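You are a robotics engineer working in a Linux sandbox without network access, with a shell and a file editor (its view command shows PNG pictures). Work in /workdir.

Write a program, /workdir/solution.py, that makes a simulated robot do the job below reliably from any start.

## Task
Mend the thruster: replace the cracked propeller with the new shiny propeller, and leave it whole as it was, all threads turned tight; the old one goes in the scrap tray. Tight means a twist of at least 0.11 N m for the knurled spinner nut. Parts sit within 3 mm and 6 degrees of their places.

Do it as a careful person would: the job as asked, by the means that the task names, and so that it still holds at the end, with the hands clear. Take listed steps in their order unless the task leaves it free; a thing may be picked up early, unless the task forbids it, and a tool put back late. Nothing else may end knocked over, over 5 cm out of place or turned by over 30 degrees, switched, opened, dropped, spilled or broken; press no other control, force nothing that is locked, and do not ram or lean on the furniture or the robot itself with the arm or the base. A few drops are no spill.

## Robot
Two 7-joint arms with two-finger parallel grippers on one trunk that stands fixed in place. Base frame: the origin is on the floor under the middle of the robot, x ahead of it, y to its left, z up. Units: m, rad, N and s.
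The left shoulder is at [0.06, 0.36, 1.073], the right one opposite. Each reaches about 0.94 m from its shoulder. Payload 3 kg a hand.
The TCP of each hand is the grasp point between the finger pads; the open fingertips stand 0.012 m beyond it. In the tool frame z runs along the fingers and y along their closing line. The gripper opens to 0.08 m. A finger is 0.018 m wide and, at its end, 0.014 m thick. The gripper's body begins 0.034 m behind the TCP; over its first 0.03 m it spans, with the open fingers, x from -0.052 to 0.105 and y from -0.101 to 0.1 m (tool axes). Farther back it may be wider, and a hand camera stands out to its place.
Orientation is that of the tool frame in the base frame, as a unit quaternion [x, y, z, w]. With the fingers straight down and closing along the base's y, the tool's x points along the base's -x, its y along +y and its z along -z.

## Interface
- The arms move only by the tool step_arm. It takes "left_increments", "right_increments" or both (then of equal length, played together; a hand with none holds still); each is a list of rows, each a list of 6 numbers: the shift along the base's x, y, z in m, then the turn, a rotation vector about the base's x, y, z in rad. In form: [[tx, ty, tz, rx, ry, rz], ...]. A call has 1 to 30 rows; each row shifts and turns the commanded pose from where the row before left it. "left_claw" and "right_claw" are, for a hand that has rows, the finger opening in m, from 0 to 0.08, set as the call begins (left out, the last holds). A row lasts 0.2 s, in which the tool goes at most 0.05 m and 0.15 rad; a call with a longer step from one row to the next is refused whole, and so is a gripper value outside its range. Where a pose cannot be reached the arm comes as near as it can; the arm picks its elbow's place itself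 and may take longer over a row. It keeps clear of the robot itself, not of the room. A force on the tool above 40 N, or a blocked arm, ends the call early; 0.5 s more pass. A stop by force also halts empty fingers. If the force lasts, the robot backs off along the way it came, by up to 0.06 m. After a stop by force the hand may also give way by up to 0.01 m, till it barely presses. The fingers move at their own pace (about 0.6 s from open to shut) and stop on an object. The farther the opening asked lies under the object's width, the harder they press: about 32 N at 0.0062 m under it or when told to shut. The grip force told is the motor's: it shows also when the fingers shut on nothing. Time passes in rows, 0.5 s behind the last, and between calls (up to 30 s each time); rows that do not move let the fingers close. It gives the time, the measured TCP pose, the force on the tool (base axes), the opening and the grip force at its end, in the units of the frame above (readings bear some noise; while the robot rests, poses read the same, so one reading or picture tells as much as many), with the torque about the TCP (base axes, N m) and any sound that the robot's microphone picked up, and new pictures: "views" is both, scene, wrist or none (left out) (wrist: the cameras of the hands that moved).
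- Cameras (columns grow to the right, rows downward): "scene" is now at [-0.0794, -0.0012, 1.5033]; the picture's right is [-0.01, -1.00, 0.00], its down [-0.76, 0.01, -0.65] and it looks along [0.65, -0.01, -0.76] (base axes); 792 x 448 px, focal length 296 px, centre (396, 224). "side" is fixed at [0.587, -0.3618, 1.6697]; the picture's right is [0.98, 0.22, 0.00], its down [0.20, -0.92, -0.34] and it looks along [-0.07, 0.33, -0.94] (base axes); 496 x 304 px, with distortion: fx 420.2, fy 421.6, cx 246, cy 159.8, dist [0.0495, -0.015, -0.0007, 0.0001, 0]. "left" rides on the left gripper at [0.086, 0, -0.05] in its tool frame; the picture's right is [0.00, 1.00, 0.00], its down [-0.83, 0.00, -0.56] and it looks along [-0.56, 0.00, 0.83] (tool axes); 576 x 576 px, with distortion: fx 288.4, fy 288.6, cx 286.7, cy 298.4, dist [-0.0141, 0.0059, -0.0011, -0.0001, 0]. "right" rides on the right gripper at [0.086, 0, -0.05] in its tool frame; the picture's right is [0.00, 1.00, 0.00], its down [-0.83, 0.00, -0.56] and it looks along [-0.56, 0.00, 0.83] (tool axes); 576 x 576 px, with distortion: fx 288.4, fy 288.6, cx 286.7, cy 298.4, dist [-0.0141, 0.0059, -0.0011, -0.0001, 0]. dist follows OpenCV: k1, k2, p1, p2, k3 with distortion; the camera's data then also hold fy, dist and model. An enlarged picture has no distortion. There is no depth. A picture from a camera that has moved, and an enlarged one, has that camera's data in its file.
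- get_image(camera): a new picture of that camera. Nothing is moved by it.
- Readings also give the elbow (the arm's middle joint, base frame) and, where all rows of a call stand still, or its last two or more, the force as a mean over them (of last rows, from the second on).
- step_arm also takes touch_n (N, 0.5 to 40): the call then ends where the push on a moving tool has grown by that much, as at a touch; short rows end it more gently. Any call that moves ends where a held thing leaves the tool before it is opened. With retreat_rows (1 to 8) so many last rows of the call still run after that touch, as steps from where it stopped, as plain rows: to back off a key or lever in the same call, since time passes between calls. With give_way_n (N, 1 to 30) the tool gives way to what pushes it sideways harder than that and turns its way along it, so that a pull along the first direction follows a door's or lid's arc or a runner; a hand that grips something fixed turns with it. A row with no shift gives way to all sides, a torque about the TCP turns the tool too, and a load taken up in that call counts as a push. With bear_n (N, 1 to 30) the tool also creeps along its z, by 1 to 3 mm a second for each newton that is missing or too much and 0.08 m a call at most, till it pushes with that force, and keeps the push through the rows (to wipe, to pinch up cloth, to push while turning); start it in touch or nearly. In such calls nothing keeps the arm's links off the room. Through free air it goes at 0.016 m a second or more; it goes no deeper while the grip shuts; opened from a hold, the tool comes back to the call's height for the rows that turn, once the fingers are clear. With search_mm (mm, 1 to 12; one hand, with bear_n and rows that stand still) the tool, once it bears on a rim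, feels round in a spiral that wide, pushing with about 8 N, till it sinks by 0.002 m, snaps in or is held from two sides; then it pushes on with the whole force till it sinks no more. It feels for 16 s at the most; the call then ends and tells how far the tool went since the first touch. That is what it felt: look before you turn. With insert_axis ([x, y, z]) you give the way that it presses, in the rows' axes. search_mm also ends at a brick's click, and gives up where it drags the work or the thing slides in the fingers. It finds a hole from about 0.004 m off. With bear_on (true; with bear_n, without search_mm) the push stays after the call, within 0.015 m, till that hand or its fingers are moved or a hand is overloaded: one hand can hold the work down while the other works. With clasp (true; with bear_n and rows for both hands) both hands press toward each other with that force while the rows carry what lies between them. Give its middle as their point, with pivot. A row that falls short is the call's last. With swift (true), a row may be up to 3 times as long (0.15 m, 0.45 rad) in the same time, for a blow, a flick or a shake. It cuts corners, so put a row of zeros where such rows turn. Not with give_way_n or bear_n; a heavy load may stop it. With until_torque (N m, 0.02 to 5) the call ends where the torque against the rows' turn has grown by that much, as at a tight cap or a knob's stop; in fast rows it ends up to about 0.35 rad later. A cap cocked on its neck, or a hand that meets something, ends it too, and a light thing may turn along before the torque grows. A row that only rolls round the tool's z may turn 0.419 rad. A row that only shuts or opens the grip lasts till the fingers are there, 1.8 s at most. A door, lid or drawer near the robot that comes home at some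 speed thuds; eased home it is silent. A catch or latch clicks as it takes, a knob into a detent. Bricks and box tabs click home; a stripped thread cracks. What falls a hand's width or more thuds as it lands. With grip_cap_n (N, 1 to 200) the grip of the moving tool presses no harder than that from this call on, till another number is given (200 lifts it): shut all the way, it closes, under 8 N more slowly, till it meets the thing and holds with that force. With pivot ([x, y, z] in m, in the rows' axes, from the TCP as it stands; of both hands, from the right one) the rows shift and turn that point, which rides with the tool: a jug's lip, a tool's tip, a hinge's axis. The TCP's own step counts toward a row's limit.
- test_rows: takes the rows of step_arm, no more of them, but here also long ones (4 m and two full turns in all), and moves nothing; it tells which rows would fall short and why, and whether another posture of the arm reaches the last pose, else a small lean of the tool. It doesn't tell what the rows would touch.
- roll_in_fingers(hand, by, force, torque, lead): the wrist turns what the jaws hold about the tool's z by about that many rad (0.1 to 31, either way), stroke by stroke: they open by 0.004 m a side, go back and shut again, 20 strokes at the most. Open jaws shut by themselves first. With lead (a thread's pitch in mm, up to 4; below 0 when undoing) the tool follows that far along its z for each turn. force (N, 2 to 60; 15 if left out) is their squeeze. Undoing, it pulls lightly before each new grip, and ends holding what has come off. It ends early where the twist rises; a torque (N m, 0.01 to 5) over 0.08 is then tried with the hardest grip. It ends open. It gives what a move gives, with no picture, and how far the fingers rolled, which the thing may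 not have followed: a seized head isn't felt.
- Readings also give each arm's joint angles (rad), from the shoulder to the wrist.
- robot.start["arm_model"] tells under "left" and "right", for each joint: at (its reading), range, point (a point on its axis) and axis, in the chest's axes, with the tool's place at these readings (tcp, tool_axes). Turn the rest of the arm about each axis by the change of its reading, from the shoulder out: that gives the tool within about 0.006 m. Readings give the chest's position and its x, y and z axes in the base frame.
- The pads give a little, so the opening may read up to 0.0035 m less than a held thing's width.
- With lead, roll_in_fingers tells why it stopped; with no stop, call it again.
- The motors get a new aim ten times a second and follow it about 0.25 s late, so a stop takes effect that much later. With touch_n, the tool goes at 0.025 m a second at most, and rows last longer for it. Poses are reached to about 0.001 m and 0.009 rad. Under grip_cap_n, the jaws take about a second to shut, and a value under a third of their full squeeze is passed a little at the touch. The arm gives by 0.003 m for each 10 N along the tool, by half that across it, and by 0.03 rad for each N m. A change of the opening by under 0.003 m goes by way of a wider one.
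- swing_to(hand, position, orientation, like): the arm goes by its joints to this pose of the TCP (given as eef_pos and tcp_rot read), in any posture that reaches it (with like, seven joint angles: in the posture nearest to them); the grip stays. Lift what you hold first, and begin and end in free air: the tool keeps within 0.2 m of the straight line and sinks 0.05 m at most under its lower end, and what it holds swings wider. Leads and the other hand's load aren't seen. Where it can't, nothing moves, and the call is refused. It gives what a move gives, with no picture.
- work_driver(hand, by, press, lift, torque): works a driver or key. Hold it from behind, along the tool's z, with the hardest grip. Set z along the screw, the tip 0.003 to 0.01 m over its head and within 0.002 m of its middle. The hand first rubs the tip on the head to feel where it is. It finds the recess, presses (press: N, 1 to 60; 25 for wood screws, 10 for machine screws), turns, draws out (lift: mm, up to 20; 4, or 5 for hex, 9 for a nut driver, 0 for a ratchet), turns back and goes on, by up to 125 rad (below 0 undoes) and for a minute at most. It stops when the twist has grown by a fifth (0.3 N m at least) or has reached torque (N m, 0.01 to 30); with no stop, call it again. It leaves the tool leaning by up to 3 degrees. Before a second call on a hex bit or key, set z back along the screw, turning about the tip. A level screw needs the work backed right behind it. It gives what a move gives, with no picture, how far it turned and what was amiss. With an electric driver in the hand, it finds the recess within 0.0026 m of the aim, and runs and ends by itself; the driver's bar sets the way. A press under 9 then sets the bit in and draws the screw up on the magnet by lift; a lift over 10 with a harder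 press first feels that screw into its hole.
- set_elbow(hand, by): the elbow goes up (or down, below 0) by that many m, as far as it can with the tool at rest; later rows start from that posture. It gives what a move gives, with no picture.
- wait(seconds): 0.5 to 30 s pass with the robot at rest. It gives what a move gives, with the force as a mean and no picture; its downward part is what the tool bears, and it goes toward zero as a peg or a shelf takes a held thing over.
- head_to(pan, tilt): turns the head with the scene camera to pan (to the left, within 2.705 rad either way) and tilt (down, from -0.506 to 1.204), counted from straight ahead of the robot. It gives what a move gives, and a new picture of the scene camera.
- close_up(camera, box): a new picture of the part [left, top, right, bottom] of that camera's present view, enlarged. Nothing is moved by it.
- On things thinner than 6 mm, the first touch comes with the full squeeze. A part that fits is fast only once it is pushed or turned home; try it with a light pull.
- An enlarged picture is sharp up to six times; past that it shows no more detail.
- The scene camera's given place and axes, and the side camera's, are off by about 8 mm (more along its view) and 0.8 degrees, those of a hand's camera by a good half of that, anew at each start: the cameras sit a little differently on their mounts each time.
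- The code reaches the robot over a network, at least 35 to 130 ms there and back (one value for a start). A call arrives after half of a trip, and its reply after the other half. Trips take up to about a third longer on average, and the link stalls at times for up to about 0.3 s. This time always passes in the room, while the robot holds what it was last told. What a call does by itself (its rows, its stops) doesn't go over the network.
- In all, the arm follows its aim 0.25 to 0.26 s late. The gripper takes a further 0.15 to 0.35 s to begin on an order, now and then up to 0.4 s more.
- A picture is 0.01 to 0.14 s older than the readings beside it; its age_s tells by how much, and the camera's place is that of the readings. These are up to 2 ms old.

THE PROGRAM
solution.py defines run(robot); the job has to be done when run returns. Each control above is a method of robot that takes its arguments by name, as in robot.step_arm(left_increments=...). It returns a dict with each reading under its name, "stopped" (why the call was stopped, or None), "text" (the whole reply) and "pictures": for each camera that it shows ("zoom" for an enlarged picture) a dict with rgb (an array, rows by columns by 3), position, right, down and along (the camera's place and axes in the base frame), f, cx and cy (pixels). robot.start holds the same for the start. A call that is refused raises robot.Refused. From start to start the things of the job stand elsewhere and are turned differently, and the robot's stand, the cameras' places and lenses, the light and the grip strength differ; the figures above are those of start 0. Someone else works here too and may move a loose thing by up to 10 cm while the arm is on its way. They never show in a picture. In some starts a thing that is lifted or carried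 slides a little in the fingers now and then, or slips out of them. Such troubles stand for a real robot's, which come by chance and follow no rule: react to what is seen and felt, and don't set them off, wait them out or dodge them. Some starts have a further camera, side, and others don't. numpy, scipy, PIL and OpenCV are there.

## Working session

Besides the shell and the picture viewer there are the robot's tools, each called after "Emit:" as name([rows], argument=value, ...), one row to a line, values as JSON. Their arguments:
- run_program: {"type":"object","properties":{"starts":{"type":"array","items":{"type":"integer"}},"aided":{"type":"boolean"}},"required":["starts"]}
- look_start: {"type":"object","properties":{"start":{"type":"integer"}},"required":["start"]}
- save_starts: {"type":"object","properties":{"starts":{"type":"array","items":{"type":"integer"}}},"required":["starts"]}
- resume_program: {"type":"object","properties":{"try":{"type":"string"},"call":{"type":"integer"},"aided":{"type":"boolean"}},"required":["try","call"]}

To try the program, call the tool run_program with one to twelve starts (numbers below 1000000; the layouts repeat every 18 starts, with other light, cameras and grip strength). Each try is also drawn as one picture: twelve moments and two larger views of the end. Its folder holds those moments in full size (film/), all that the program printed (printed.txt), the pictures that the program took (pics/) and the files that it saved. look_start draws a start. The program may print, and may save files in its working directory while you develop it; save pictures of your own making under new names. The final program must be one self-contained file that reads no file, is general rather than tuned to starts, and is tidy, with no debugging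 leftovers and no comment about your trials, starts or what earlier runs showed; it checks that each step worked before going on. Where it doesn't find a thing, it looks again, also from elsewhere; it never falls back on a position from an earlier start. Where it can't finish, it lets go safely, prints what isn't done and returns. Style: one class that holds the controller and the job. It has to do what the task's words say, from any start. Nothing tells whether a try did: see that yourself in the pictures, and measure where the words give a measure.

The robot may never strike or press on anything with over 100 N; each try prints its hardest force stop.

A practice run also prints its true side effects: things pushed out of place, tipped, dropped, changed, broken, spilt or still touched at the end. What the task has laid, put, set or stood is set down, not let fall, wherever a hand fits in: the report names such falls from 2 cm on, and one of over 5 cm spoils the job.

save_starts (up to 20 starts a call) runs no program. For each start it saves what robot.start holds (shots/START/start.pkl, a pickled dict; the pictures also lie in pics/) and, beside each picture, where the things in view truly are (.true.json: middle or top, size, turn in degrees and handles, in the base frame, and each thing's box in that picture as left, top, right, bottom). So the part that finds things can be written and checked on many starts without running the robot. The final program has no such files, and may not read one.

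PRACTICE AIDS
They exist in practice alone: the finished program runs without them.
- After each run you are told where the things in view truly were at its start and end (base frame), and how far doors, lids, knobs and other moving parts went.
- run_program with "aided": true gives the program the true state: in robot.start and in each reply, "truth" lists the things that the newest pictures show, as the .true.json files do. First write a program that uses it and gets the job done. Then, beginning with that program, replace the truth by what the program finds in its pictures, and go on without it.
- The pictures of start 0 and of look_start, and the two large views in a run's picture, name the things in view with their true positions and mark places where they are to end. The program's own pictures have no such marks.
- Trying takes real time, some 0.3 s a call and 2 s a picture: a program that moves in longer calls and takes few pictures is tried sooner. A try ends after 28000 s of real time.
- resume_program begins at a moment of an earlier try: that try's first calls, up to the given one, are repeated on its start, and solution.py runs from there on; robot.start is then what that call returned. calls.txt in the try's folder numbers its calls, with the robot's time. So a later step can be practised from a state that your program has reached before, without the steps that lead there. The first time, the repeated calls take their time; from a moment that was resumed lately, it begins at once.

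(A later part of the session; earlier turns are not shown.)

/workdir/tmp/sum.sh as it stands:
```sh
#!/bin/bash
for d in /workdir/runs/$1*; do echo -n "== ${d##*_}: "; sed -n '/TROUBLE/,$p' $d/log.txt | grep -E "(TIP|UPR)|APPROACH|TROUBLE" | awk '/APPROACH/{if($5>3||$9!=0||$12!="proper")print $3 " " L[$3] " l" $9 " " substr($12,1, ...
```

Emit:
run_program(starts=[58,59,60,61,62,64,68,81], aided=true)

```text
start 58: the program ran to its end; ended at 786 s after 510 calls; force stops 0; side effects: none; picture: runs/032_start58/film.png
truly, at the start (base frame, m): shiny propeller middle [0.687, -0.192, 0.753], turned -89.0 degrees; knurled spinner nut middle [0.672, -0.035, 0.825], turned -45.0 degrees; duct guard middle [0.672, -0.035, 0.823], turned -45.0 degrees; cracked propeller middle [0.676, -0.039, 0.801], turned -45.0 degrees; scrap tray top [0.54, 0.051, 0.744], turned -37.0 degrees; thruster leaflet middle [0.795, 0.088, 0.873], turned -45.0 degrees; scrap tray middle [0.54, 0.051, 0.752], turned -37.0 degrees
truly, at the end (base frame, m): shiny propeller middle [0.676, -0.04, 0.801], turned -46.0 degrees; knurled spinner nut middle [0.672, -0.035, 0.825], turned -125.0 degrees; duct guard middle [0.672, -0.035, 0.823], turned -45.0 degrees; cracked propeller middle [0.544, 0.047, 0.757], turned -45.0 degrees; scrap tray top [0.54, 0.051, 0.744], turned -37.0 degrees; scrap tray middle [0.54, 0.051, 0.752], turned -37.0 degrees; thruster leaflet middle [0.795, 0.088, 0.873], turned -45.0 degrees
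Trouble: the guard slipped out of the fingers
Trouble: the guard is nowhere to be seen
Trouble: the new propeller slipped out of the fingers
The thruster is mended.

start 59: the program ran to its end; ended at 852 s after 622 calls; force stops 0; side effects: none; picture: runs/032_start59/film.png
truly, at the start (base frame, m): shiny propeller middle [0.636, -0.273, 0.753], turned -148.0 degrees; knurled spinner nut middle [0.566, -0.071, 0.825], turned -45.0 degrees; duct guard middle [0.566, -0.071, 0.823], turned -45.0 degrees; cracked propeller middle [0.57, -0.075, 0.801], turned -45.0 degrees; scrap tray top [0.415, -0.046, 0.744], turned -16.0 degrees; scrap tray middle [0.415, -0.046, 0.752], turned -16.0 degrees; thruster leaflet middle [0.68, 0.063, 0.873], turned -46.0 degrees
truly, at the end (base frame, m): shiny propeller middle [0.56, -0.072, 0.801], turned -165.0 degrees; knurled spinner nut middle [0.566, -0.071, 0.825], turned 16.0 degrees; duct guard middle [0.566, -0.071, 0.823], turned -44.0 degrees; cracked propeller middle [0.417, -0.051, 0.757], turned -45.0 degrees; scrap tray top [0.415, -0.046, 0.744], turned -16.0 degrees; scrap tray middle [0.415, -0.046, 0.752], turned -16.0 degrees; thruster leaflet middle [0.68, 0.063, 0.873], turned -46.0 degrees
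Trouble: the guard slipped out of the fingers
Trouble: the new propeller slipped out of the fingers
Trouble: the arm did not arrive: fell short
Trouble: the fingers missed the new propeller
Looking from where the arm is: the arm did not arrive: fell short
Trouble: the fingers missed the new propeller
Trouble: the nut slipped out of the fingers
Trouble: the nut slipped out of the fingers
The thruster is mended.

start 60: the program ran to its end; ended at 1004 s after 779 calls; force stops 0; side effects: th scrap tipped; picture: runs/032_start60/film.png
truly, at the start (base frame, m): shiny propeller middle [0.582, -0.11, 0.753], turned -25.0 degrees; knurled spinner nut middle [0.636, 0.0, 0.825], turned -45.0 degrees; duct guard middle [0.636, 0.0, 0.823], turned -45.0 degrees; cracked propeller middle [0.641, -0.004, 0.801], turned -45.0 degrees; scrap tray top [0.485, 0.049, 0.744], turned -50.0 degrees; thruster leaflet middle [0.76, 0.12, 0.873], turned -46.0 degrees; scrap tray middle [0.485, 0.049, 0.752], turned -50.0 degrees
truly, at the end (base frame, m): shiny propeller middle [0.638, 0.006, 0.801], turned 75.0 degrees; knurled spinner nut middle [0.636, 0.0, 0.825], turned -158.0 degrees; duct guard middle [0.636, 0.0, 0.823], turned -45.0 degrees; cracked propeller middle [0.554, -0.436, 0.013], turned 66.0 degrees; scrap tray top [0.563, -0.445, 0.026], turned 15.0 degrees; thruster leaflet middle [0.76, 0.12, 0.873], turned -46.0 degrees
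Trouble: the guard slipped out of the fingers
Trouble: the new propeller slipped out of the fingers
Trouble: the new propeller did not come down on its place
Trouble while letting go: the new propeller did not come down on its place
Trouble while letting go: the new propeller did not come down on its place
Trouble: the scrap tray is nowhere to be seen
Trouble: the scrap tray is nowhere to be seen
Trouble: the scrap tray is nowhere to be seen
Trouble: the scrap tray is nowhere to be seen
Trouble: the scrap tray is nowhere to be seen
Trouble: the scrap tray is nowhere to be seen
Trouble: the scrap tray is nowhere to be seen
Trouble: the scrap tray is nowhere to be seen
Not done: leave the cracked propeller in the tray

start 61: the program ran to its end; ended at 666 s after 421 calls; force stops 0; side effects: th duct on the floor; picture: runs/032_start61/film.png
truly, at the start (base frame, m): shiny propeller middle [0.714, -0.106, 0.753], turned 92.0 degrees; knurled spinner nut middle [0.636, 0.0, 0.825], turned -45.0 degrees; duct guard middle [0.636, 0.0, 0.823], turned -45.0 degrees; cracked propeller middle [0.641, -0.004, 0.801], turned -45.0 degrees; scrap tray top [0.5, 0.082, 0.744], turned -23.0 degrees; thruster leaflet middle [0.739, 0.138, 0.873], turned -43.0 degrees; scrap tray middle [0.5, 0.082, 0.752], turned -23.0 degrees
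truly, at the end (base frame, m): shiny propeller middle [0.714, -0.106, 0.753], turned 92.0 degrees; knurled spinner nut middle [0.636, 0.0, 0.825], turned -45.0 degrees; duct guard middle [0.528, -0.246, 0.031], turned -59.0 degrees; cracked propeller middle [0.641, -0.004, 0.801], turned -45.0 degrees; scrap tray top [0.5, 0.082, 0.744], turned -23.0 degrees; thruster leaflet middle [0.739, 0.138, 0.873], turned -43.0 degrees; scrap tray middle [0.5, 0.082, 0.752], turned -23.0 degrees
Trouble: the guard slipped out of the fingers
Trouble: the guard is nowhere to be seen
Trouble: the guard is nowhere to be seen
Trouble: the guard is nowhere to be seen
Trouble: the guard is nowhere to be seen
Trouble: the guard is nowhere to be seen
Trouble: the guard is nowhere to be seen
Trouble: the guard is nowhere to be seen
Not done: take off the guard; take off the nut; put the cracked propeller in the scrap tray; fit the new propeller; screw the nut on tight; snap the guard back on; leave the cracked propeller in the tray

start 62: the program ran to its end; ended at 652 s after 455 calls; force stops 0; side effects: none; picture: runs/032_start62/film.png
truly, at the start (base frame, m): shiny propeller middle [0.742, -0.184, 0.753], turned 114.0 degrees; knurled spinner nut middle [0.601, -0.035, 0.825], turned -45.0 degrees; duct guard middle [0.601, -0.035, 0.823], turned -45.0 degrees; cracked propeller middle [0.605, -0.039, 0.801], turned -45.0 degrees; scrap tray top [0.464, 0.023, 0.744], turned -51.0 degrees; scrap tray middle [0.464, 0.023, 0.752], turned -51.0 degrees; thruster leaflet middle [0.726, 0.078, 0.873], turned -46.0 degrees
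truly, at the end (base frame, m): shiny propeller middle [0.603, -0.03, 0.801], turned 74.0 degrees; knurled spinner nut middle [0.601, -0.035, 0.825], turned 157.0 degrees; duct guard middle [0.601, -0.035, 0.823], turned -46.0 degrees; cracked propeller middle [0.468, 0.019, 0.757], turned -48.0 degrees; scrap tray top [0.464, 0.023, 0.744], turned -51.0 degrees; scrap tray middle [0.464, 0.023, 0.752], turned -51.0 degrees; thruster leaflet middle [0.726, 0.078, 0.873], turned -46.0 degrees
Trouble: the guard slipped out of the fingers
Trouble: the new propeller slipped out of the fingers
Trouble: the new propeller slipped out of the fingers
The thruster is mended.

start 64: the program ran to its end; ended at 613 s after 440 calls; force stops 0; side effects: none; picture: runs/032_start64/film.png
truly, at the start (base frame, m): shiny propeller middle [0.79, -0.147, 0.753], turned 0.0 degrees; knurled spinner nut middle [0.636, 0.0, 0.825], turned -45.0 degrees; duct guard middle [0.636, 0.0, 0.823], turned -45.0 degrees; cracked propeller middle [0.641, -0.004, 0.801], turned -45.0 degrees; scrap tray top [0.487, 0.065, 0.744], turned -55.0 degrees; scrap tray middle [0.487, 0.065, 0.752], turned -55.0 degrees; thruster leaflet middle [0.768, 0.114, 0.873], turned -45.0 degrees
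truly, at the end (base frame, m): shiny propeller middle [0.641, -0.004, 0.801], turned -44.0 degrees; knurled spinner nut middle [0.636, 0.0, 0.825], turned -96.0 degrees; duct guard middle [0.636, 0.0, 0.823], turned -44.0 degrees; cracked propeller middle [0.491, 0.061, 0.757], turned -45.0 degrees; scrap tray top [0.487, 0.065, 0.744], turned -55.0 degrees; scrap tray middle [0.487, 0.065, 0.752], turned -55.0 degrees; thruster leaflet middle [0.768, 0.114, 0.873], turned -45.0 degrees
Trouble: the guard slipped out of the fingers
Trouble: the new propeller slipped out of the fingers
The thruster is mended.

start 68: the program ran to its end; ended at 437 s after 318 calls; force stops 0; side effects: none; picture: runs/032_start68/film.png
truly, at the start (base frame, m): shiny propeller middle [0.702, -0.117, 0.753], turned -85.0 degrees; knurled spinner nut middle [0.672, 0.035, 0.825], turned -45.0 degrees; duct guard middle [0.672, 0.035, 0.823], turned -45.0 degrees; cracked propeller middle [0.676, 0.031, 0.801], turned -45.0 degrees; scrap tray top [0.523, 0.083, 0.744], turned -12.0 degrees; scrap tray middle [0.523, 0.083, 0.752], turned -12.0 degrees; thruster leaflet middle [0.779, 0.168, 0.873], turned -42.0 degrees
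truly, at the end (base frame, m): shiny propeller middle [0.702, -0.118, 0.753], turned -86.0 degrees; knurled spinner nut middle [0.73, -0.005, 0.751], turned -47.0 degrees; duct guard middle [0.569, -0.048, 0.782], turned -34.0 degrees; cracked propeller middle [0.676, 0.031, 0.801], turned -45.0 degrees; scrap tray top [0.522, 0.084, 0.744], turned -12.0 degrees; thruster leaflet middle [0.779, 0.168, 0.873], turned -42.0 degrees
Trouble: the guard slipped out of the fingers
Trouble: the nut slipped out of the fingers
Trouble: there is no room for the hand at the nut
Trouble: there is no room for the hand at the nut
Trouble: there is no room for the hand at the nut
Trouble: there is no room for the hand at the nut
Trouble: there is no room for the hand at the nut
Trouble: there is no room for the hand at the nut
Trouble: there is no room for the hand at the nut
Not done: take off the nut; put the cracked propeller in the scrap tray; fit the new propeller; screw the nut on tight; snap the guard back on; leave the cracked propeller in the tray

start 81: the program ran to its end; ended at 445 s after 330 calls; force stops 0; side effects: th duct on the floor; picture: runs/032_start81/film.png
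truly, at the start (base frame, m): shiny propeller middle [0.705, 0.436, 0.753], turned -95.0 degrees; knurled spinner nut middle [0.55, 0.45, 0.825], turned 0.0 degrees; duct guard middle [0.55, 0.45, 0.823], turned 0.0 degrees; cracked propeller middle [0.556, 0.45, 0.801], turned 0.0 degrees; scrap tray top [0.395, 0.379, 0.744], turned 17.0 degrees; thruster leaflet middle [0.523, 0.62, 0.873], turned 2.0 degrees; scrap tray middle [0.395, 0.379, 0.752], turned 17.0 degrees
truly, at the end (base frame, m): shiny propeller middle [0.705, 0.436, 0.753], turned -95.0 degrees; knurled spinner nut middle [0.55, 0.45, 0.825], turned 0.0 degrees; duct guard middle [0.771, -0.599, 0.042], turned 25.0 degrees; cracked propeller middle [0.556, 0.45, 0.801], turned 0.0 degrees; scrap tray top [0.395, 0.379, 0.744], turned 17.0 degrees; thruster leaflet middle [0.523, 0.62, 0.873], turned 2.0 degrees; scrap tray middle [0.395, 0.379, 0.752], turned 17.0 degrees
Trouble: the guard slipped out of the fingers
Trouble: the guard is nowhere to be seen
Trouble: the guard is nowhere to be seen
Trouble: the guard is nowhere to be seen
Trouble: the guard is nowhere to be seen
Trouble: the guard is nowhere to be seen
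Trouble: the guard is nowhere to be seen
Trouble: the guard is nowhere to be seen
Not done: take off the guard; take off the nut; put the cracked propeller in the scrap tray; fit the new propeller; screw the nut on tight; snap the guard back on; leave the cracked propeller in the tray
```

```bash
cd /workdir; cp main.py solution.py; tmp/sum.sh 032
```

```text
== start58: ! guard slipped;! guard is nowhere to be seen;guard 0.94 37/37 l35 p;! new propeller slipped;

== start59: ! guard slipped;! new propeller slipped;new 0.97 180/180 l-45 p;! arm did not arrive: fell short;new 0.97 180/180 l-45 p;! fingers missed new propeller;new 0.94 123/123 l10 p;! fingers missed new propeller;new 0.99 124/123 l25 p;! nut slipped;nut 0.99 99/95 l-10 p;! nut slipped;nut 1.00 95/95 l-30 p;

== start60: ! guard slipped;! new propeller slipped;new 0.85 157/157 l0 R;! new propeller did not come down on its place;new 0.91 123/123 l-45 p;! scrap tray is nowhere to be seen;! scrap tray is nowhere to be seen;! scrap tray is nowhere to be seen;! scrap tray is nowhere to be seen;! scrap tray is nowhere to be seen;! scrap tray is nowhere to be seen;! scrap tray is nowhere to be seen;! scrap tray is nowhere to be seen;

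== start61: ! guard slipped;! guard is nowhere to be seen;! guard is nowhere to be seen;! guard is nowhere to be seen;! guard is nowhere to be seen;! guard is nowhere to be seen;! guard is nowhere to be seen;! guard is nowhere to be seen;

== start62: ! guard slipped;! new propeller slipped;new 0.86 124/123 l-35 p;! new propeller slipped;

== start64: ! guard slipped;guard 1.00 6/6 l5 p;! new propeller slipped;

== start68: ! guard slipped;guard 0.91 22/22 l20 p;! nut slipped;! there is no room for hand at nut;! there is no room for hand at nut;! there is no room for hand at nut;! there is no room for hand at nut;! there is no room for hand at nut;! there is no room for hand at nut;! there is no room for hand at nut;

== start81: ! guard slipped;! guard is nowhere to be seen;! guard is nowhere to be seen;! guard is nowhere to be seen;! guard is nowhere to be seen;! guard is nowhere to be seen;! guard is nowhere to be seen;! guard is nowhere to be seen;
```

```bash
cd /workdir; sed -n '/APPROACH new tilt 157/,/APPROACH new tilt 123/p' runs/032_start60/log.txt | sed -E 's/ +/ /g; s/the force on the tool changed.*/TOUCH/' | cut -c1-125 | head -60
```

```text
 398.1 APPROACH new tilt 157 yaw 30 lean 0 open 49 ROUGH
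 402.5 m2 [ 0.515 -0.0031 0.8913] y30 F [ 0 -2 0] M 0.01 w 0.0485 
 407.0 m19 [ 0.5147 -0.0026 0.8001] y30 F [1 0 0] M 0.0 w 0.0485 {'touch_n': 6} 
 408.6 FIT new [57] 0.82 [ 0.5178 -0.0136 0.7677] tilt 157 yaw -148 err [-0.9 0.4 0.7] dyaw -2 ttilt 157
 410.6 m7 [ 0.5146 -0.0024 0.7704] y30 F [-1 0 0] M -0.01 w 0.0485 {'touch_n': 6} 
 412.1 FIT new [58] 0.67 [ 0.5203 -0.0137 0.7677] tilt 157 yaw -148 err [ 1.6 -0.6 0.7] dyaw -3 ttilt 158
 413.0 m1 [ 0.5175 -0.0024 0.7706] y30 F [0 0 0] M 0.02 w 0.0485 
 413.7 m1 [ 0.5176 -0.0025 0.769 ] y30 F [0 1 0] M 0.0 w 0.0485 
 415.4 m1 [ 0.5174 -0.0028 0.7685] y30 F [0 0 0] M 0.0 w 0.0262 
 415.4 GRIP new [ 3. -10.9 0.9] [-0.3 0.25 0.92]
 415.4 SPOT new [ 0.517 -0.068 0. ]
 416.7 m3 [ 0.5173 -0.0032 0.8089] y30 F [ 0 -1 -2] M 0.0 w 0.0261 
 421.2 m20 [ 0.5108 -0.0785 0.8093] y-200 F [ 0 0 -2] M 0.02 w 0.0259 
 422.3 FIT new [59] 0.37 [ 0.516 -0.0719 0.8093] tilt 134 yaw -45 err [ 7.5 4.5 -1.6] dyaw -27 ttilt 121
 422.3 FIT new [59] 0.36 [ 0.518 -0.0722 0.8095] tilt 139 yaw -42 err [10.2 3.7 -2.2] dyaw -24 ttilt 121
 422.3 UPR(0s) tray [60] 0.35 [ 0.4036 -0.1112 0.7403] tilt 0 yaw 45 err [-85.4 26.8 -68.7] dyaw -40 ttilt 41
 423.4 m1 [ 0.5109 -0.0789 0.8096] y-200 F [-1 1 -2] M 0.06 w 0.0259 
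 425.2 m13 [ 0.5117 -0.079 0.7873] y-200 F [ 0 -1 -2] M 0.0 w 0.0258 {'touch_n': 3} TOUCH
 426.3 FIT new [61] 0.30 [ 0.5166 -0.0717 0.7874] tilt 134 yaw -45 err [ 7.1 4.7 -1.6] dyaw -27 ttilt 120
 426.3 FIT new [61] 0.00 [ 0.5174 -0.0694 0.7784] tilt 130 yaw -16 err [ 7.2 5.7 -10. ] dyaw 2 ttilt 120
 426.3 TROUBLE the new propeller did not come down on its place
 426.3 SPOT new [ 0.605 -0.18 0. ]
 427.9 m4 [ 0.5959 -0.1872 0.7864] y-220 F [-1 0 -1] M 0.0 w 0.0258 
 428.9 FIT new [62] 0.32 [ 0.6029 -0.1821 0.7865] tilt 135 yaw -65 err [ 8.7 2.2 -1.7] dyaw -27 ttilt 119
 428.9 FIT new [62] 0.09 [ 0.606 -0.1873 0.7775] tilt 118 yaw -79 err [10.7 -0.5 -7.7] dyaw -41 ttilt 119
 430.1 m1 [ 0.5958 -0.1874 0.7866] y-220 F [ 0 -1 -2] M 0.01 w 0.0258 
 431.1 m8 [ 0.5958 -0.1871 0.7861] y-220 F [ 0 -1 -2] M 0.02 w 0.0258 {'touch_n': 3} TOUCH
 432.1 FIT new [64] 0.32 [ 0.603 -0.1816 0.7862] tilt 135 yaw -64 err [ 8.8 1.6 -2. ] dyaw -26 ttilt 119
 432.1 FIT new [64] 0.00 [ 0.6045 -0.18 0.7769] tilt 130 yaw -36 err [ 9. 2.5 -10.5] dyaw 2 ttilt 119
 432.1 SPOT new [ 0.697 -0.268 0. ]
 433.5 m3 [ 0.5957 -0.1872 0.8268] y-220 F [ 0 0 -2] M 0.0 w 0.0258 
 435.2 m5 [ 0.6942 -0.2792 0.8261] y-180 F [ 0 0 -3] M 0.0 w 0.0258 
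 436.2 m2 [ 0.6951 -0.2799 0.787 ] y-180 F [-1 0 -2] M 0.0 w 0.0258 
 437.2 FIT new [65] 0.32 [ 0.6979 -0.2716 0.7872] tilt 134 yaw -24 err [ 6.5 6.8 -1.7] dyaw -25 ttilt 118
 437.2 FIT new [65] 0.00 [ 0.6972 -0.2692 0.7778] tilt 130 yaw 4 err [ 5.7 7.8 -10.7] dyaw 3 ttilt 118
 438.3 m1 [ 0.6951 -0.2802 0.787 ] y-180 F [-1 1 -1] M 0.01 w 0.0258 
 439.3 m8 [ 0.6951 -0.2803 0.7838] y-180 F [ 0 0 -2] M -0.02 w 0.0258 {'touch_n': 3} TOUCH
 440.4 FIT new [67] 0.29 [ 0.698 -0.2708 0.7855] tilt 135 yaw -15 err [ 6. 7.1 -0.6] dyaw -16 ttilt 118
 440.4 FIT new [67] 0.14 [ 0.6887 -0.27 0.777 ] tilt 153 yaw -12 err [ 0.3 7.3 -11.6] dyaw -13 ttilt 118
 441.5 m9 [ 0.6951 -0.28 0.7815] y-180 F [ 0 0 -2] M 0.01 w 0.0258 {'touch_n': 3} TOUCH
 442.5 m1 [ 0.695 -0.2801 0.7817] y-180 F [-1 -2 0] M -0.03 w 0.0409 
 443.4 m2 [ 0.7114 -0.28 0.8128] y-180 F [0 0 0] M 0.0 w 0.0406 
 444.8 m4 [ 0.7123 -0.28 0.8911] y-180 F [0 0 0] M -0.02 w 0.0406 ['heard: thud, thud']
 446.1 m4 [ 0.6901 -0.2716 0.8907] y-180 F [0 0 0] M 0.0 w 0.08 
 449.6 m9 [ 0.6897 -0.2713 0.8909] y-249 F [0 0 0] M 0.02 w 0.08 
 450.7 UPR(0s) new [68, 69] 0.30 [ 0.6719 -0.2607 0.7462] tilt 14 yaw 75 err [ 2.2 -2.2 5.8] dyaw -11 ttilt 123
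 450.7 TIP(3s) new [68, 69] 0.91 [ 0.6623 -0.247 0.7617] tilt 123 yaw -39 err [-1.3 -0. 1.6] dyaw -5 ttilt 123
 450.7 APPROACH new tilt 123 yaw -51 lean -45 open 32 proper
```

View /workdir/runs/032_start60/film.png

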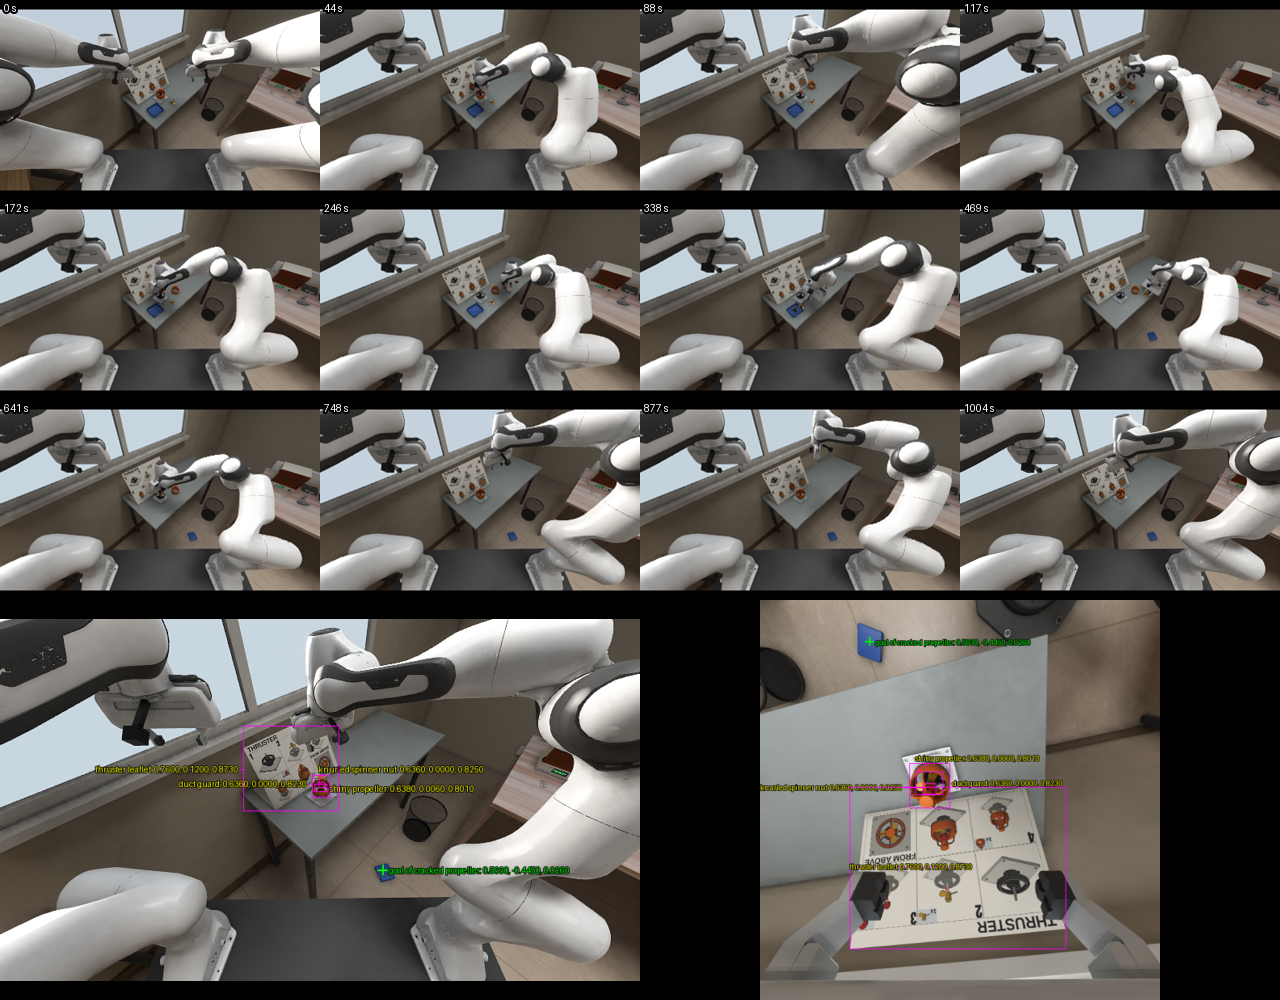

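```bash
cd /workdir; ls; cmp main.py solution.py && echo same; wc -l main.py; ls runs | tail -5
```

```text
__pycache__
main.py
mk.sh
pics
runs
shots
solution.py
start0
tmp
same
1281 main.py
032_start61
032_start62
032_start64
032_start68
032_start81
```

```bash
cd /workdir; sed -n 1,420p main.py
```

```text
"""Mend the thruster: swap the cracked propeller for the new one and close it up again.

One arm does the job. Every part is found by fitting its outline to pictures of the hand
camera, which is first calibrated on the guard; heights and the shaft's axis are refined by touch.
A pose is (position of the middle of the part's foot, rotation matrix), in the base frame.
"""
import cv2
import numpy as np
from scipy.ndimage import binary_fill_holes, distance_transform_edt, map_coordinates
from scipy.spatial.transform import Rotation

UP = np.array([0.0, 0.0, 1.0])
FLAT = np.array([1.0, 1.0, 0.0])
TURN = 2 * np.pi

# The robot.
FINGERS_DOWN = np.diag([-1.0, 1.0, -1.0])
FINGERTIP = 0.012           # how far the fingertips stand beyond the TCP
PAD_DEPTH = 0.006           # how far the middle of a grip lies beyond the TCP
WRIST_LENGTH = 0.207
WRIST_OFFSET = 0.088
ARM_LENGTH = 0.708          # from the shoulder to the wrist, just short of stretched
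UPRIGHT_REACH = 0.785       # with the fingers straight down at the table
LEANS = np.radians(np.arange(-55, 56, 5))
WRIST_ROLL = (-3.2, 1.6)    # usable range of the last joint
MOUNT_SPREAD = (0.005, 0.008)
HAND_BODY = np.array([      # boxes as (least, greatest) of x, |y| and z in the tool frame
    [[-0.024, 0, -0.25], [0.024, 0.102, -0.034]],
    [[-0.054, 0, -0.25], [0.110, 0.020, -0.036]],
    [[-0.066, 0, -0.25], [0.066, 0.104, -0.095]],
])

# The parts: height, radius, width and height of the place to grip, and turn between like positions.
HEIGHT = {"guard": 0.085, "nut": 0.022, "old": 0.026, "new": 0.026, "tray": 0.024}
RADIUS = {"guard": 0.042, "nut": 0.012, "old": 0.033, "new": 0.033, "tray": 0.075}
GRIP_WIDTH = {"guard": 0.025, "nut": 0.023, "old": 0.017, "new": 0.017}
GRIP_HEIGHT = {"guard": 0.074, "nut": 0.0075, "old": 0.0215, "new": 0.0215}
BULK = 0.37                 # share of a part's height at which its bulk lies
SYMMETRY = {"guard": TURN / 4, "nut": 0.0, "old": TURN / 3, "new": TURN / 3, "tray": TURN / 2}
LABEL = {"guard": "guard", "nut": "nut", "old": "cracked propeller", "new": "new propeller",
         "tray": "scrap tray"}

# Colours as bands of (least hue, greatest hue, least saturation, least value).
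VERDIGRIS = (110, 182, 0.17, 0.12)
COLOURS = {
    "guard": [(11, 33, 0.48, 0.07)],
    "nut": [(-20, 11, 0.38, 0.07)],
    "old": [(10, 110, 0.2, 0.04), VERDIGRIS],
    "new": [(22, 65, 0.38, 0.07), (40, 70, 0.15, 0.9)],
    "tray": [(205, 245, 0.38, 0.07)],
}

# The thruster: heights over the table.
SEAT = {"guard": 0.040, "nut": 0.074, "old": 0.048, "new": 0.048}
SHAFT_TIP = 0.083
THREAD_LENGTH = 0.006
THREAD_PITCH = 0.001
FIRM_TWIST = 0.19           # the twist aimed at
TIGHT_TWIST = 0.135         # enough where the pads slip before that; the job asks for 0.11 N m
TRAY_FLOOR = 0.004

SLACK = 0.015               # how much wider than a part the fingers open
STAND_OFF = 0.03            # where the last, straight stretch to a part begins
TRAVEL_HEIGHT = 0.15
SURVEY_HEIGHT = 0.38
MAP_CELL = 0.004
MAP_REACH = 0.42
GOOD_FIT = 0.6
ROUGH = 35                  # what a rough grip costs: more than any proper one


class ThrusterRepair:
    """Controls one arm with its camera and does the repair."""

    def __init__(self, robot):
        self.robot = robot
        self.troubles = RuntimeError, ValueError, cv2.error, robot.Refused
        self.reading = robot.start
        self.shapes = self.build_shapes()
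        self.scene = self.as_view(robot.start["pictures"]["scene"])
        self.mount = np.zeros(6)        # correction to the hand camera's given place and axes
        self.hand = self.eye = None
        self.aim = self.aim_axes = self.yaw = self.lean = None
        self.table = self.axis = None   # the table's height; the shaft's axis at height 0
        self.cells = self.table_top = None
        self.leaflet = np.empty((0, 3))
        self.poses = {}                 # where each part was last seen or put
        self.first_yaw = {"guard": 0.0}
        self.held = self.in_hand = self.held_width = None
        self.failed_grips = []

    # ------------------------------------------------------------------ geometry

    @staticmethod
    def rotation(vector):
        return Rotation.from_rotvec(vector).as_matrix()

    @staticmethod
    def attitude(yaw, lean=0.0):
        """Axes of a tool that points down; its camera looks, and it leans, toward yaw."""
        return Rotation.from_euler("ZY", [yaw, -lean]).as_matrix() @ FINGERS_DOWN

    @staticmethod
    def heading(vector):
        return np.arctan2(vector[1], vector[0])

    @staticmethod
    def wrap(angle, period=TURN):
        return (angle + period / 2) % period - period / 2

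    @staticmethod
    def tilt(pose):
        return np.arccos(np.clip(pose[1][2, 2], -1, 1))

    @staticmethod
    def apart(first, second):
        return np.linalg.norm((first - second) * FLAT, axis=-1)

    @staticmethod
    def lathe(profile, angles=np.arange(40) * TURN / 40):
        """Points of a (radius, height) profile in mm, turned about z."""
        return np.array([[r * np.cos(a), r * np.sin(a), z] for r, z in profile for a in angles]) / 1000

    def build_shapes(self):
        """Each part as a list of convex pieces."""
        wall = [(41.1, 0), (41.8, 19), (40.8, 31.2), (36.3, 31.2), (36.7, 0)]
        guard = [self.lathe(wall, (a, a + TURN / 32)) for a in np.arange(32) * TURN / 32]
        guard += [self.lathe([(11, 60.8), (11, 81.4)]), self.lathe([(12.9, 81.4), (12.9, 84), (11.9, 85)])]
        ball = self.lathe([(2.1 * np.cos(a), 2.1 * np.sin(a)) for a in (-1.1, -0.55, 0, 0.55, 1.1)],
                          np.arange(8) * TURN / 8)
        for angle in np.arange(4) * TURN / 4:
            strut = self.lathe([(36.3, 29), (36.3, 48.9), (24, 61.8), (11, 63.5)], [angle])
            guard += [np.vstack([a + ball, b + ball]) for a, b in zip(strut, strut[1:])]

        nut = [self.lathe([(12.3, 0), (12.3, 5), (12.3, 10.1), (11.1, 12.7), (8.1, 17.5), (4.7, 20.1), (2, 22)])]

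        x, y, z = self.lathe([(1, -0.7), (1, 0.7)], np.arange(20) * TURN / 20).T
        blade = np.c_[0.0198 + 12.5 * x, 10 * y * (1 + 200 * x), z]
        blade = blade @ self.rotation([0.51, 0, 0]).T + 0.0075 * UP
        propeller = [self.lathe([(8.6, height) for height in np.linspace(0, 26, 5)])]
        propeller += [blade @ self.rotation(UP * k * TURN / 3).T for k in range(3)]

        ring = self.lathe([(1000, 0)], np.arange(80) * TURN / 80)
        square = ring / np.linalg.norm(ring, 20, axis=1)[:, None]
        tray = [np.vstack([square * [0.057, 0.052, 0], square * [0.0575, 0.0525, 0] + 0.023 * UP])]
        return {"guard": guard, "nut": nut, "old": propeller, "new": propeller, "tray": tray}

    def points(self, name, pose):
        return np.vstack(self.shapes[name]) @ pose[1].T + pose[0]

    def middle(self, name, pose):
        return pose[0] + pose[1][:, 2] * HEIGHT[name] / 2

    def bulk(self, name, pose):
        """The place round which most of a part lies."""
        return pose[0] + pose[1][:, 2] * HEIGHT[name] * BULK

    def upright(self, place, height, yaw=0.0):
        """Pose of a part that stands at this height over the table."""
        return place * FLAT + UP * (self.table + height), self.rotation(UP * yaw)

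    def on_thruster(self, name, pose):
        """Whether the part sits on its seat or, the nut, on its thread."""
        lift = pose[0][2] - self.table - SEAT[name] - (name == "nut") * THREAD_LENGTH / 2
        return self.apart(pose[0], self.axis) < 0.004 and abs(lift) < 0.005 and self.tilt(pose) < 0.15

    # ------------------------------------------------------------------ arm

    def read(self, key):
        return np.array(self.reading[f"{self.hand}_{key}"])

    def tool(self):
        return self.read("eef_pos"), Rotation.from_quat(self.read("tcp_rot")).as_matrix()

    def shoulder(self, hand=None):
        joint = self.robot.start["arm_model"][hand or self.hand]["point"][0]
        return self.reading["chest position"] + np.array(joint) @ np.array(self.reading["chest axes"])

    def use(self, hand):
        """Make this the hand that moves and looks."""
        self.hand = hand
        picture = self.as_view(self.robot.start["pictures"][hand])
        axes = Rotation.from_quat(self.robot.start[f"{hand}_tcp_rot"]).as_matrix()
        offset = (picture["origin"] - self.robot.start[f"{hand}_eef_pos"]) @ axes
        self.eye = dict(picture, origin=offset, axes=picture["axes"] @ axes)
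        self.take_pose_as_aim()

    def take_pose_as_aim(self):
        self.aim, self.aim_axes = self.tool()
        middle = np.mean(self.yaw_range(self.aim))
        self.yaw = middle + self.wrap(self.heading(self.aim_axes[:, 1]) - TURN / 4 - middle)
        self.lean = np.arctan2(-self.aim_axes[2, 0], -self.aim_axes[2, 2])
        if self.aim_axes[2, 2] < -np.cos(0.02):
            self.lean, self.aim_axes = 0.0, self.attitude(self.yaw)

    def yaw_range(self, place):
        """The yaws that the wrist can take over this place."""
        sense = 1 if self.hand == "left" else -1
        return sorted(self.heading(place - self.shoulder()) + sense * roll for roll in WRIST_ROLL)

    def in_reach(self, position, axes):
        x, y, z = (position - self.shoulder()) @ axes
        return np.hypot(np.hypot(x, y) - WRIST_OFFSET, z - WRIST_LENGTH) < ARM_LENGTH

    def step(self, rows, opening=None, **options):
        options[f"{self.hand}_increments"] = np.asarray(rows, float).tolist()
        if opening is not None:
            options[f"{self.hand}_claw"] = float(opening)
        self.reading = self.robot.step_arm(**options)
        return self.reading["stopped"]

    def move(self, position=None, yaw=None, lean=None, pace=0.04, turn=0.14, **options):
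        """Go in a straight line; tells why the move ended early, or None."""
        position = self.aim if position is None else position
        yaw = self.yaw if yaw is None else yaw
        lean = self.lean if lean is None else lean
        shift, swing = position - self.aim, np.array([yaw - self.yaw, lean - self.lean])
        count = int(max(np.linalg.norm(shift) / pace, abs(swing).sum() / turn)) + 1
        path = [self.aim_axes] + [self.attitude(*([self.yaw, self.lean] + swing * k / count))
                                  for k in range(1, count + 1)]
        rows = [np.r_[shift / count, Rotation.from_matrix(b @ a.T).as_rotvec()] for a, b in zip(path, path[1:])]
        for first in range(0, count, 30):
            stopped = self.step(rows[first:first + 30], **options)
            if stopped:
                break
        reached, axes = self.tool()
        if not stopped and (np.linalg.norm(reached - position) > 0.006
                            or Rotation.from_matrix(axes @ path[-1].T).magnitude() > 0.05):
            stopped = "fell short"
        if stopped:
            self.take_pose_as_aim()
        else:
            self.aim, self.aim_axes, self.yaw, self.lean = position, path[-1], yaw, lean
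        if self.held and self.read("gripper_width") < self.held_width / 3:
            name, self.held = self.held, None
            self.pause(2.0)
            self.poses[name] = self.aim * FLAT + UP * self.table, self.held_pose()[1]
            raise RuntimeError(f"the {LABEL[name]} slipped out of the fingers")
        return stopped

    def go(self, *target, **options):
        """A move through free air, which has to arrive."""
        stopped = self.move(*target, **options)
        if stopped == "fell short":
            stopped = self.move(*target, **options)
        if stopped:
            raise RuntimeError(f"the arm did not arrive: {stopped}")

    def settle(self):
        """Work off what the arm is still short of its aim."""
        for _ in range(4):
            position, axes = self.tool()
            shift, twist = self.aim - position, Rotation.from_matrix(self.aim_axes @ axes.T).as_rotvec()
            if np.linalg.norm(shift * [1, 1, 0.7]) < 0.0005 and np.linalg.norm(twist) < 0.012:
                break
            self.step([0.7 * np.r_[shift, twist]])

    def pause(self, seconds):
        self.reading = self.robot.wait(seconds=seconds)

    def set_fingers(self, opening):
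        self.step([np.zeros(6)], opening)

    def grasp(self, name, rough=False):
        opening = self.read("gripper_width")
        self.set_fingers(0.0)
        width = self.read("gripper_width")
        if not (0.002 < width < opening - 0.002 if rough else -0.005 < width - GRIP_WIDTH[name] < 0.004):
            self.set_fingers(min(opening, 0.08))
            raise RuntimeError(f"the fingers missed the {LABEL[name]}")
        self.held, self.held_width = name, width

    def release(self):
        self.held = None
        self.set_fingers(min(self.held_width + SLACK, 0.08))

    def back_off(self, distance=0.035):
        self.move(self.aim - distance * self.aim_axes[:, 2], pace=0.02)

    # ------------------------------------------------------------------ keeping clear

    def obstacles(self, *without):
        """Points on everything that stands on the table."""
        steps = np.linspace(-0.058, 0.058, 13)
        plate = np.array([[x, y, 0.008] for x in steps for y in steps]) @ self.rotation(UP * self.first_yaw["guard"]).T
        body = self.lathe([(42, 30), (42, 40), (35, 46), (26, 34), (18, 36), (11, 48)])
        shaft = self.lathe([(3, height) for height in np.linspace(55, 1000 * SHAFT_TIP, 5)], np.arange(4) * TURN / 4)
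        parts = [self.points(name, pose)[::2] for name, pose in self.poses.items()
                 if name not in without and name != self.held]
        return np.vstack([self.leaflet, np.vstack([plate, body, shaft]) + self.axis + UP * self.table] + parts)

    def room(self, position, axes, opening, obstacles):
        """Distance from the hand in this pose, and its way out along its z, to the nearest obstacle."""
        half = opening / 2
        boxes = np.vstack([HAND_BODY, [[[-0.009, half - 0.006, -0.008], [0.009, half + 0.014, FINGERTIP]],
                                       [[-0.011, half - 0.006, -0.034], [0.011, half + 0.027, -0.008]]]])
        local = ((obstacles - position) @ axes)[:, None]
        local[..., 1] = abs(local[..., 1])
        outside = np.maximum(np.maximum(boxes[:, 0] - local, local - boxes[:, 1]), 0)
        lowest = position[2] + (HAND_BODY * axes[2]).min(axis=1).sum(axis=1).min()
        return min(np.linalg.norm(outside, axis=2).min(), lowest - self.table)

    def strain(self, position, yaw, lean, opening, obstacles):
        """How awkward a hand pose is; infinite out of reach or without room."""
        axes, (low, high) = self.attitude(yaw, lean), self.yaw_range(position)
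        if not (low <= yaw <= high and self.in_reach(position, axes)
                and self.in_reach(position - STAND_OFF * axes[:, 2], axes)):
            return np.inf
        room = self.room(position, axes, opening, obstacles)
        if room < 0.002:
            return np.inf
        return 40 * max(0.0, 0.014 - room) + 0.03 * abs(yaw - self.yaw) + 0.02 * (yaw - (low + high) / 2) ** 2

    def best_hand_pose(self, options, *ignored):
        """The cheapest of the options (cost, position, yaw, lean, opening), its strain counted in."""
        obstacles, best = self.obstacles(*ignored), (np.inf,)
        for cost, *hand_pose in sorted(options, key=lambda option: option[0]):
            if cost > best[0]:
                break
            cost += self.strain(*hand_pose, obstacles)
            if cost < best[0]:
                best = cost, *hand_pose
        return best

    def travel(self, place, yaw=None, lean=0.0, height=TRAVEL_HEIGHT, opening=None):
        """Rise, cross above everything and come down to this height over the table."""
        yaw = np.clip(self.yaw if yaw is None else yaw, *self.yaw_range(place))
        obstacles, level = self.obstacles(), self.table + height
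        while level < self.table + SURVEY_HEIGHT and any(
                self.room((self.aim + (place - self.aim) * k) * FLAT + UP * level,
                          self.attitude(self.yaw + (yaw - self.yaw) * k, self.lean + (lean - self.lean) * k),
                          0.06, obstacles) < 0.008 for k in np.linspace(0.1, 1, 10)):
            level += 0.02
        if self.aim[2] < level - 0.004:
            self.go(self.aim * FLAT + UP * level, pace=0.02)
        self.go(place * FLAT + UP * level, yaw, lean, opening=opening)
        end = place * FLAT + UP * (self.table + height)
        if self.aim[2] > end[2] + 0.004 and self.room(end, self.aim_axes, 0.06, obstacles) > 0.008:
            self.go(end)

    def go_to_look(self, place, yaw, height=TRAVEL_HEIGHT):
        """For a picture it is enough to come as near as the arm can."""
        try:
            self.travel(place, yaw, height=height, opening=0.08)
        except RuntimeError as trouble:
            print(f"Looking from where the arm is: {trouble}")
        self.pause(0.5)

    def free_spot(self, name):
        """A clear place on the table, near the thruster, where the hand can come at this part."""
        spare = distance_transform_edt(self.table_top) * MAP_CELL - RADIUS[name] - 0.03
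        spare = np.minimum(spare, distance_transform_edt(~self.under_leaflet()) * MAP_CELL - 0.09)
        spare = np.minimum(spare, UPRIGHT_REACH - 0.06 - self.apart(self.cells, self.shoulder()))
        from_axis = self.apart(self.cells, self.axis)
        spare = np.minimum(spare, from_axis - 0.135)
        for other, pose in self.poses.items():
            if other != name:
                needed = 0.13 if {name, other} & {"guard", "tray"} else 0.085
                spare = np.minimum(spare, self.apart(self.cells, pose[0]) - needed)
        from_edge = distance_transform_edt(binary_fill_holes(self.table_top)) * MAP_CELL
        cost = from_axis - 8 * np.minimum(spare, 0) - 2.5 * np.minimum(from_edge, 0.11)
        return self.cells[self.table_top][cost[self.table_top].argmin()]

    def under_leaflet(self):
        return self.fill_hull(self.cells.shape[:2], (self.leaflet - self.cells[0, 0])[:, 1::-1] / MAP_CELL) > 0

    # ------------------------------------------------------------------ pictures

    @staticmethod
    def as_view(picture, on_hand=False):
        axes = Rotation.from_matrix([picture["right"], picture["down"], picture["along"]]).as_matrix()
        return {"rgb": np.asarray(picture["rgb"]), "origin": np.array(picture["position"]), "axes": axes,
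                "f": picture["f"], "centre": np.array([picture["cx"], picture["cy"]]),
                "cast": ThrusterRepair.colour_cast(picture["rgb"]), "on_hand": on_hand, "masks": {}}

    @staticmethod
    def colour_cast(rgb):
        """The colour that grey has in a wide picture, most of which is grey."""
        pixels = np.asarray(rgb, np.float32)[::3, ::3].reshape(-1, 3) + 1
        return np.median(pixels / pixels[:, [1]], axis=0)

    def camera(self, view, mount=None):
        """True place and axes of the camera that took this view."""
        if not view["on_hand"]:
            return view["origin"], view["axes"]
        mount = self.mount if mount is None else mount
        return view["origin"] + mount[:3] @ view["axes"], self.rotation(mount[3:]) @ view["axes"]

    def project(self, view, points, mount=None):
        origin, axes = self.camera(view, mount)
        local = (points - origin) @ axes.T
        return view["f"] * local[..., :2] / np.maximum(local[..., 2:], 0.005) + view["centre"]

    def rays(self, view, pixels):
        origin, axes = self.camera(view)
        directions = np.c_[(pixels - view["centre"]) / view["f"], np.ones(len(pixels))] @ axes
        return origin, directions / np.linalg.norm(directions, axis=1)[:, None]

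    def pixel_size(self, view, point):
        return np.linalg.norm(point - view["origin"]) / view["f"]

    def look(self, target=None, radius=None, scene=False):
        """A picture without distortion: all that the camera sees, or so much round the target."""
        wide = self.scene
        if not scene:
            position, axes = self.tool()
            wide = dict(self.eye, origin=position + axes @ self.eye["origin"], axes=self.eye["axes"] @ axes.T)
        size = np.array(wide["rgb"].shape[1::-1])
        box = np.r_[0, 0, size]
        if target is not None:
            half = np.clip(1.15 * radius / self.pixel_size(wide, target), 40, size.min() / 2)
            middle = np.clip(self.project(wide, target), half, size - half)
            box = np.r_[middle - half, middle + half].astype(int)
        reply = self.robot.close_up(camera="scene" if scene else self.hand, box=box.tolist())
        view = self.as_view(reply["pictures"]["zoom"], on_hand=not scene)
        if target is not None:
            view["cast"] = wide["cast"]
        if not scene:
            view["tool"] = position, axes, self.read("gripper_width")
        return view
```

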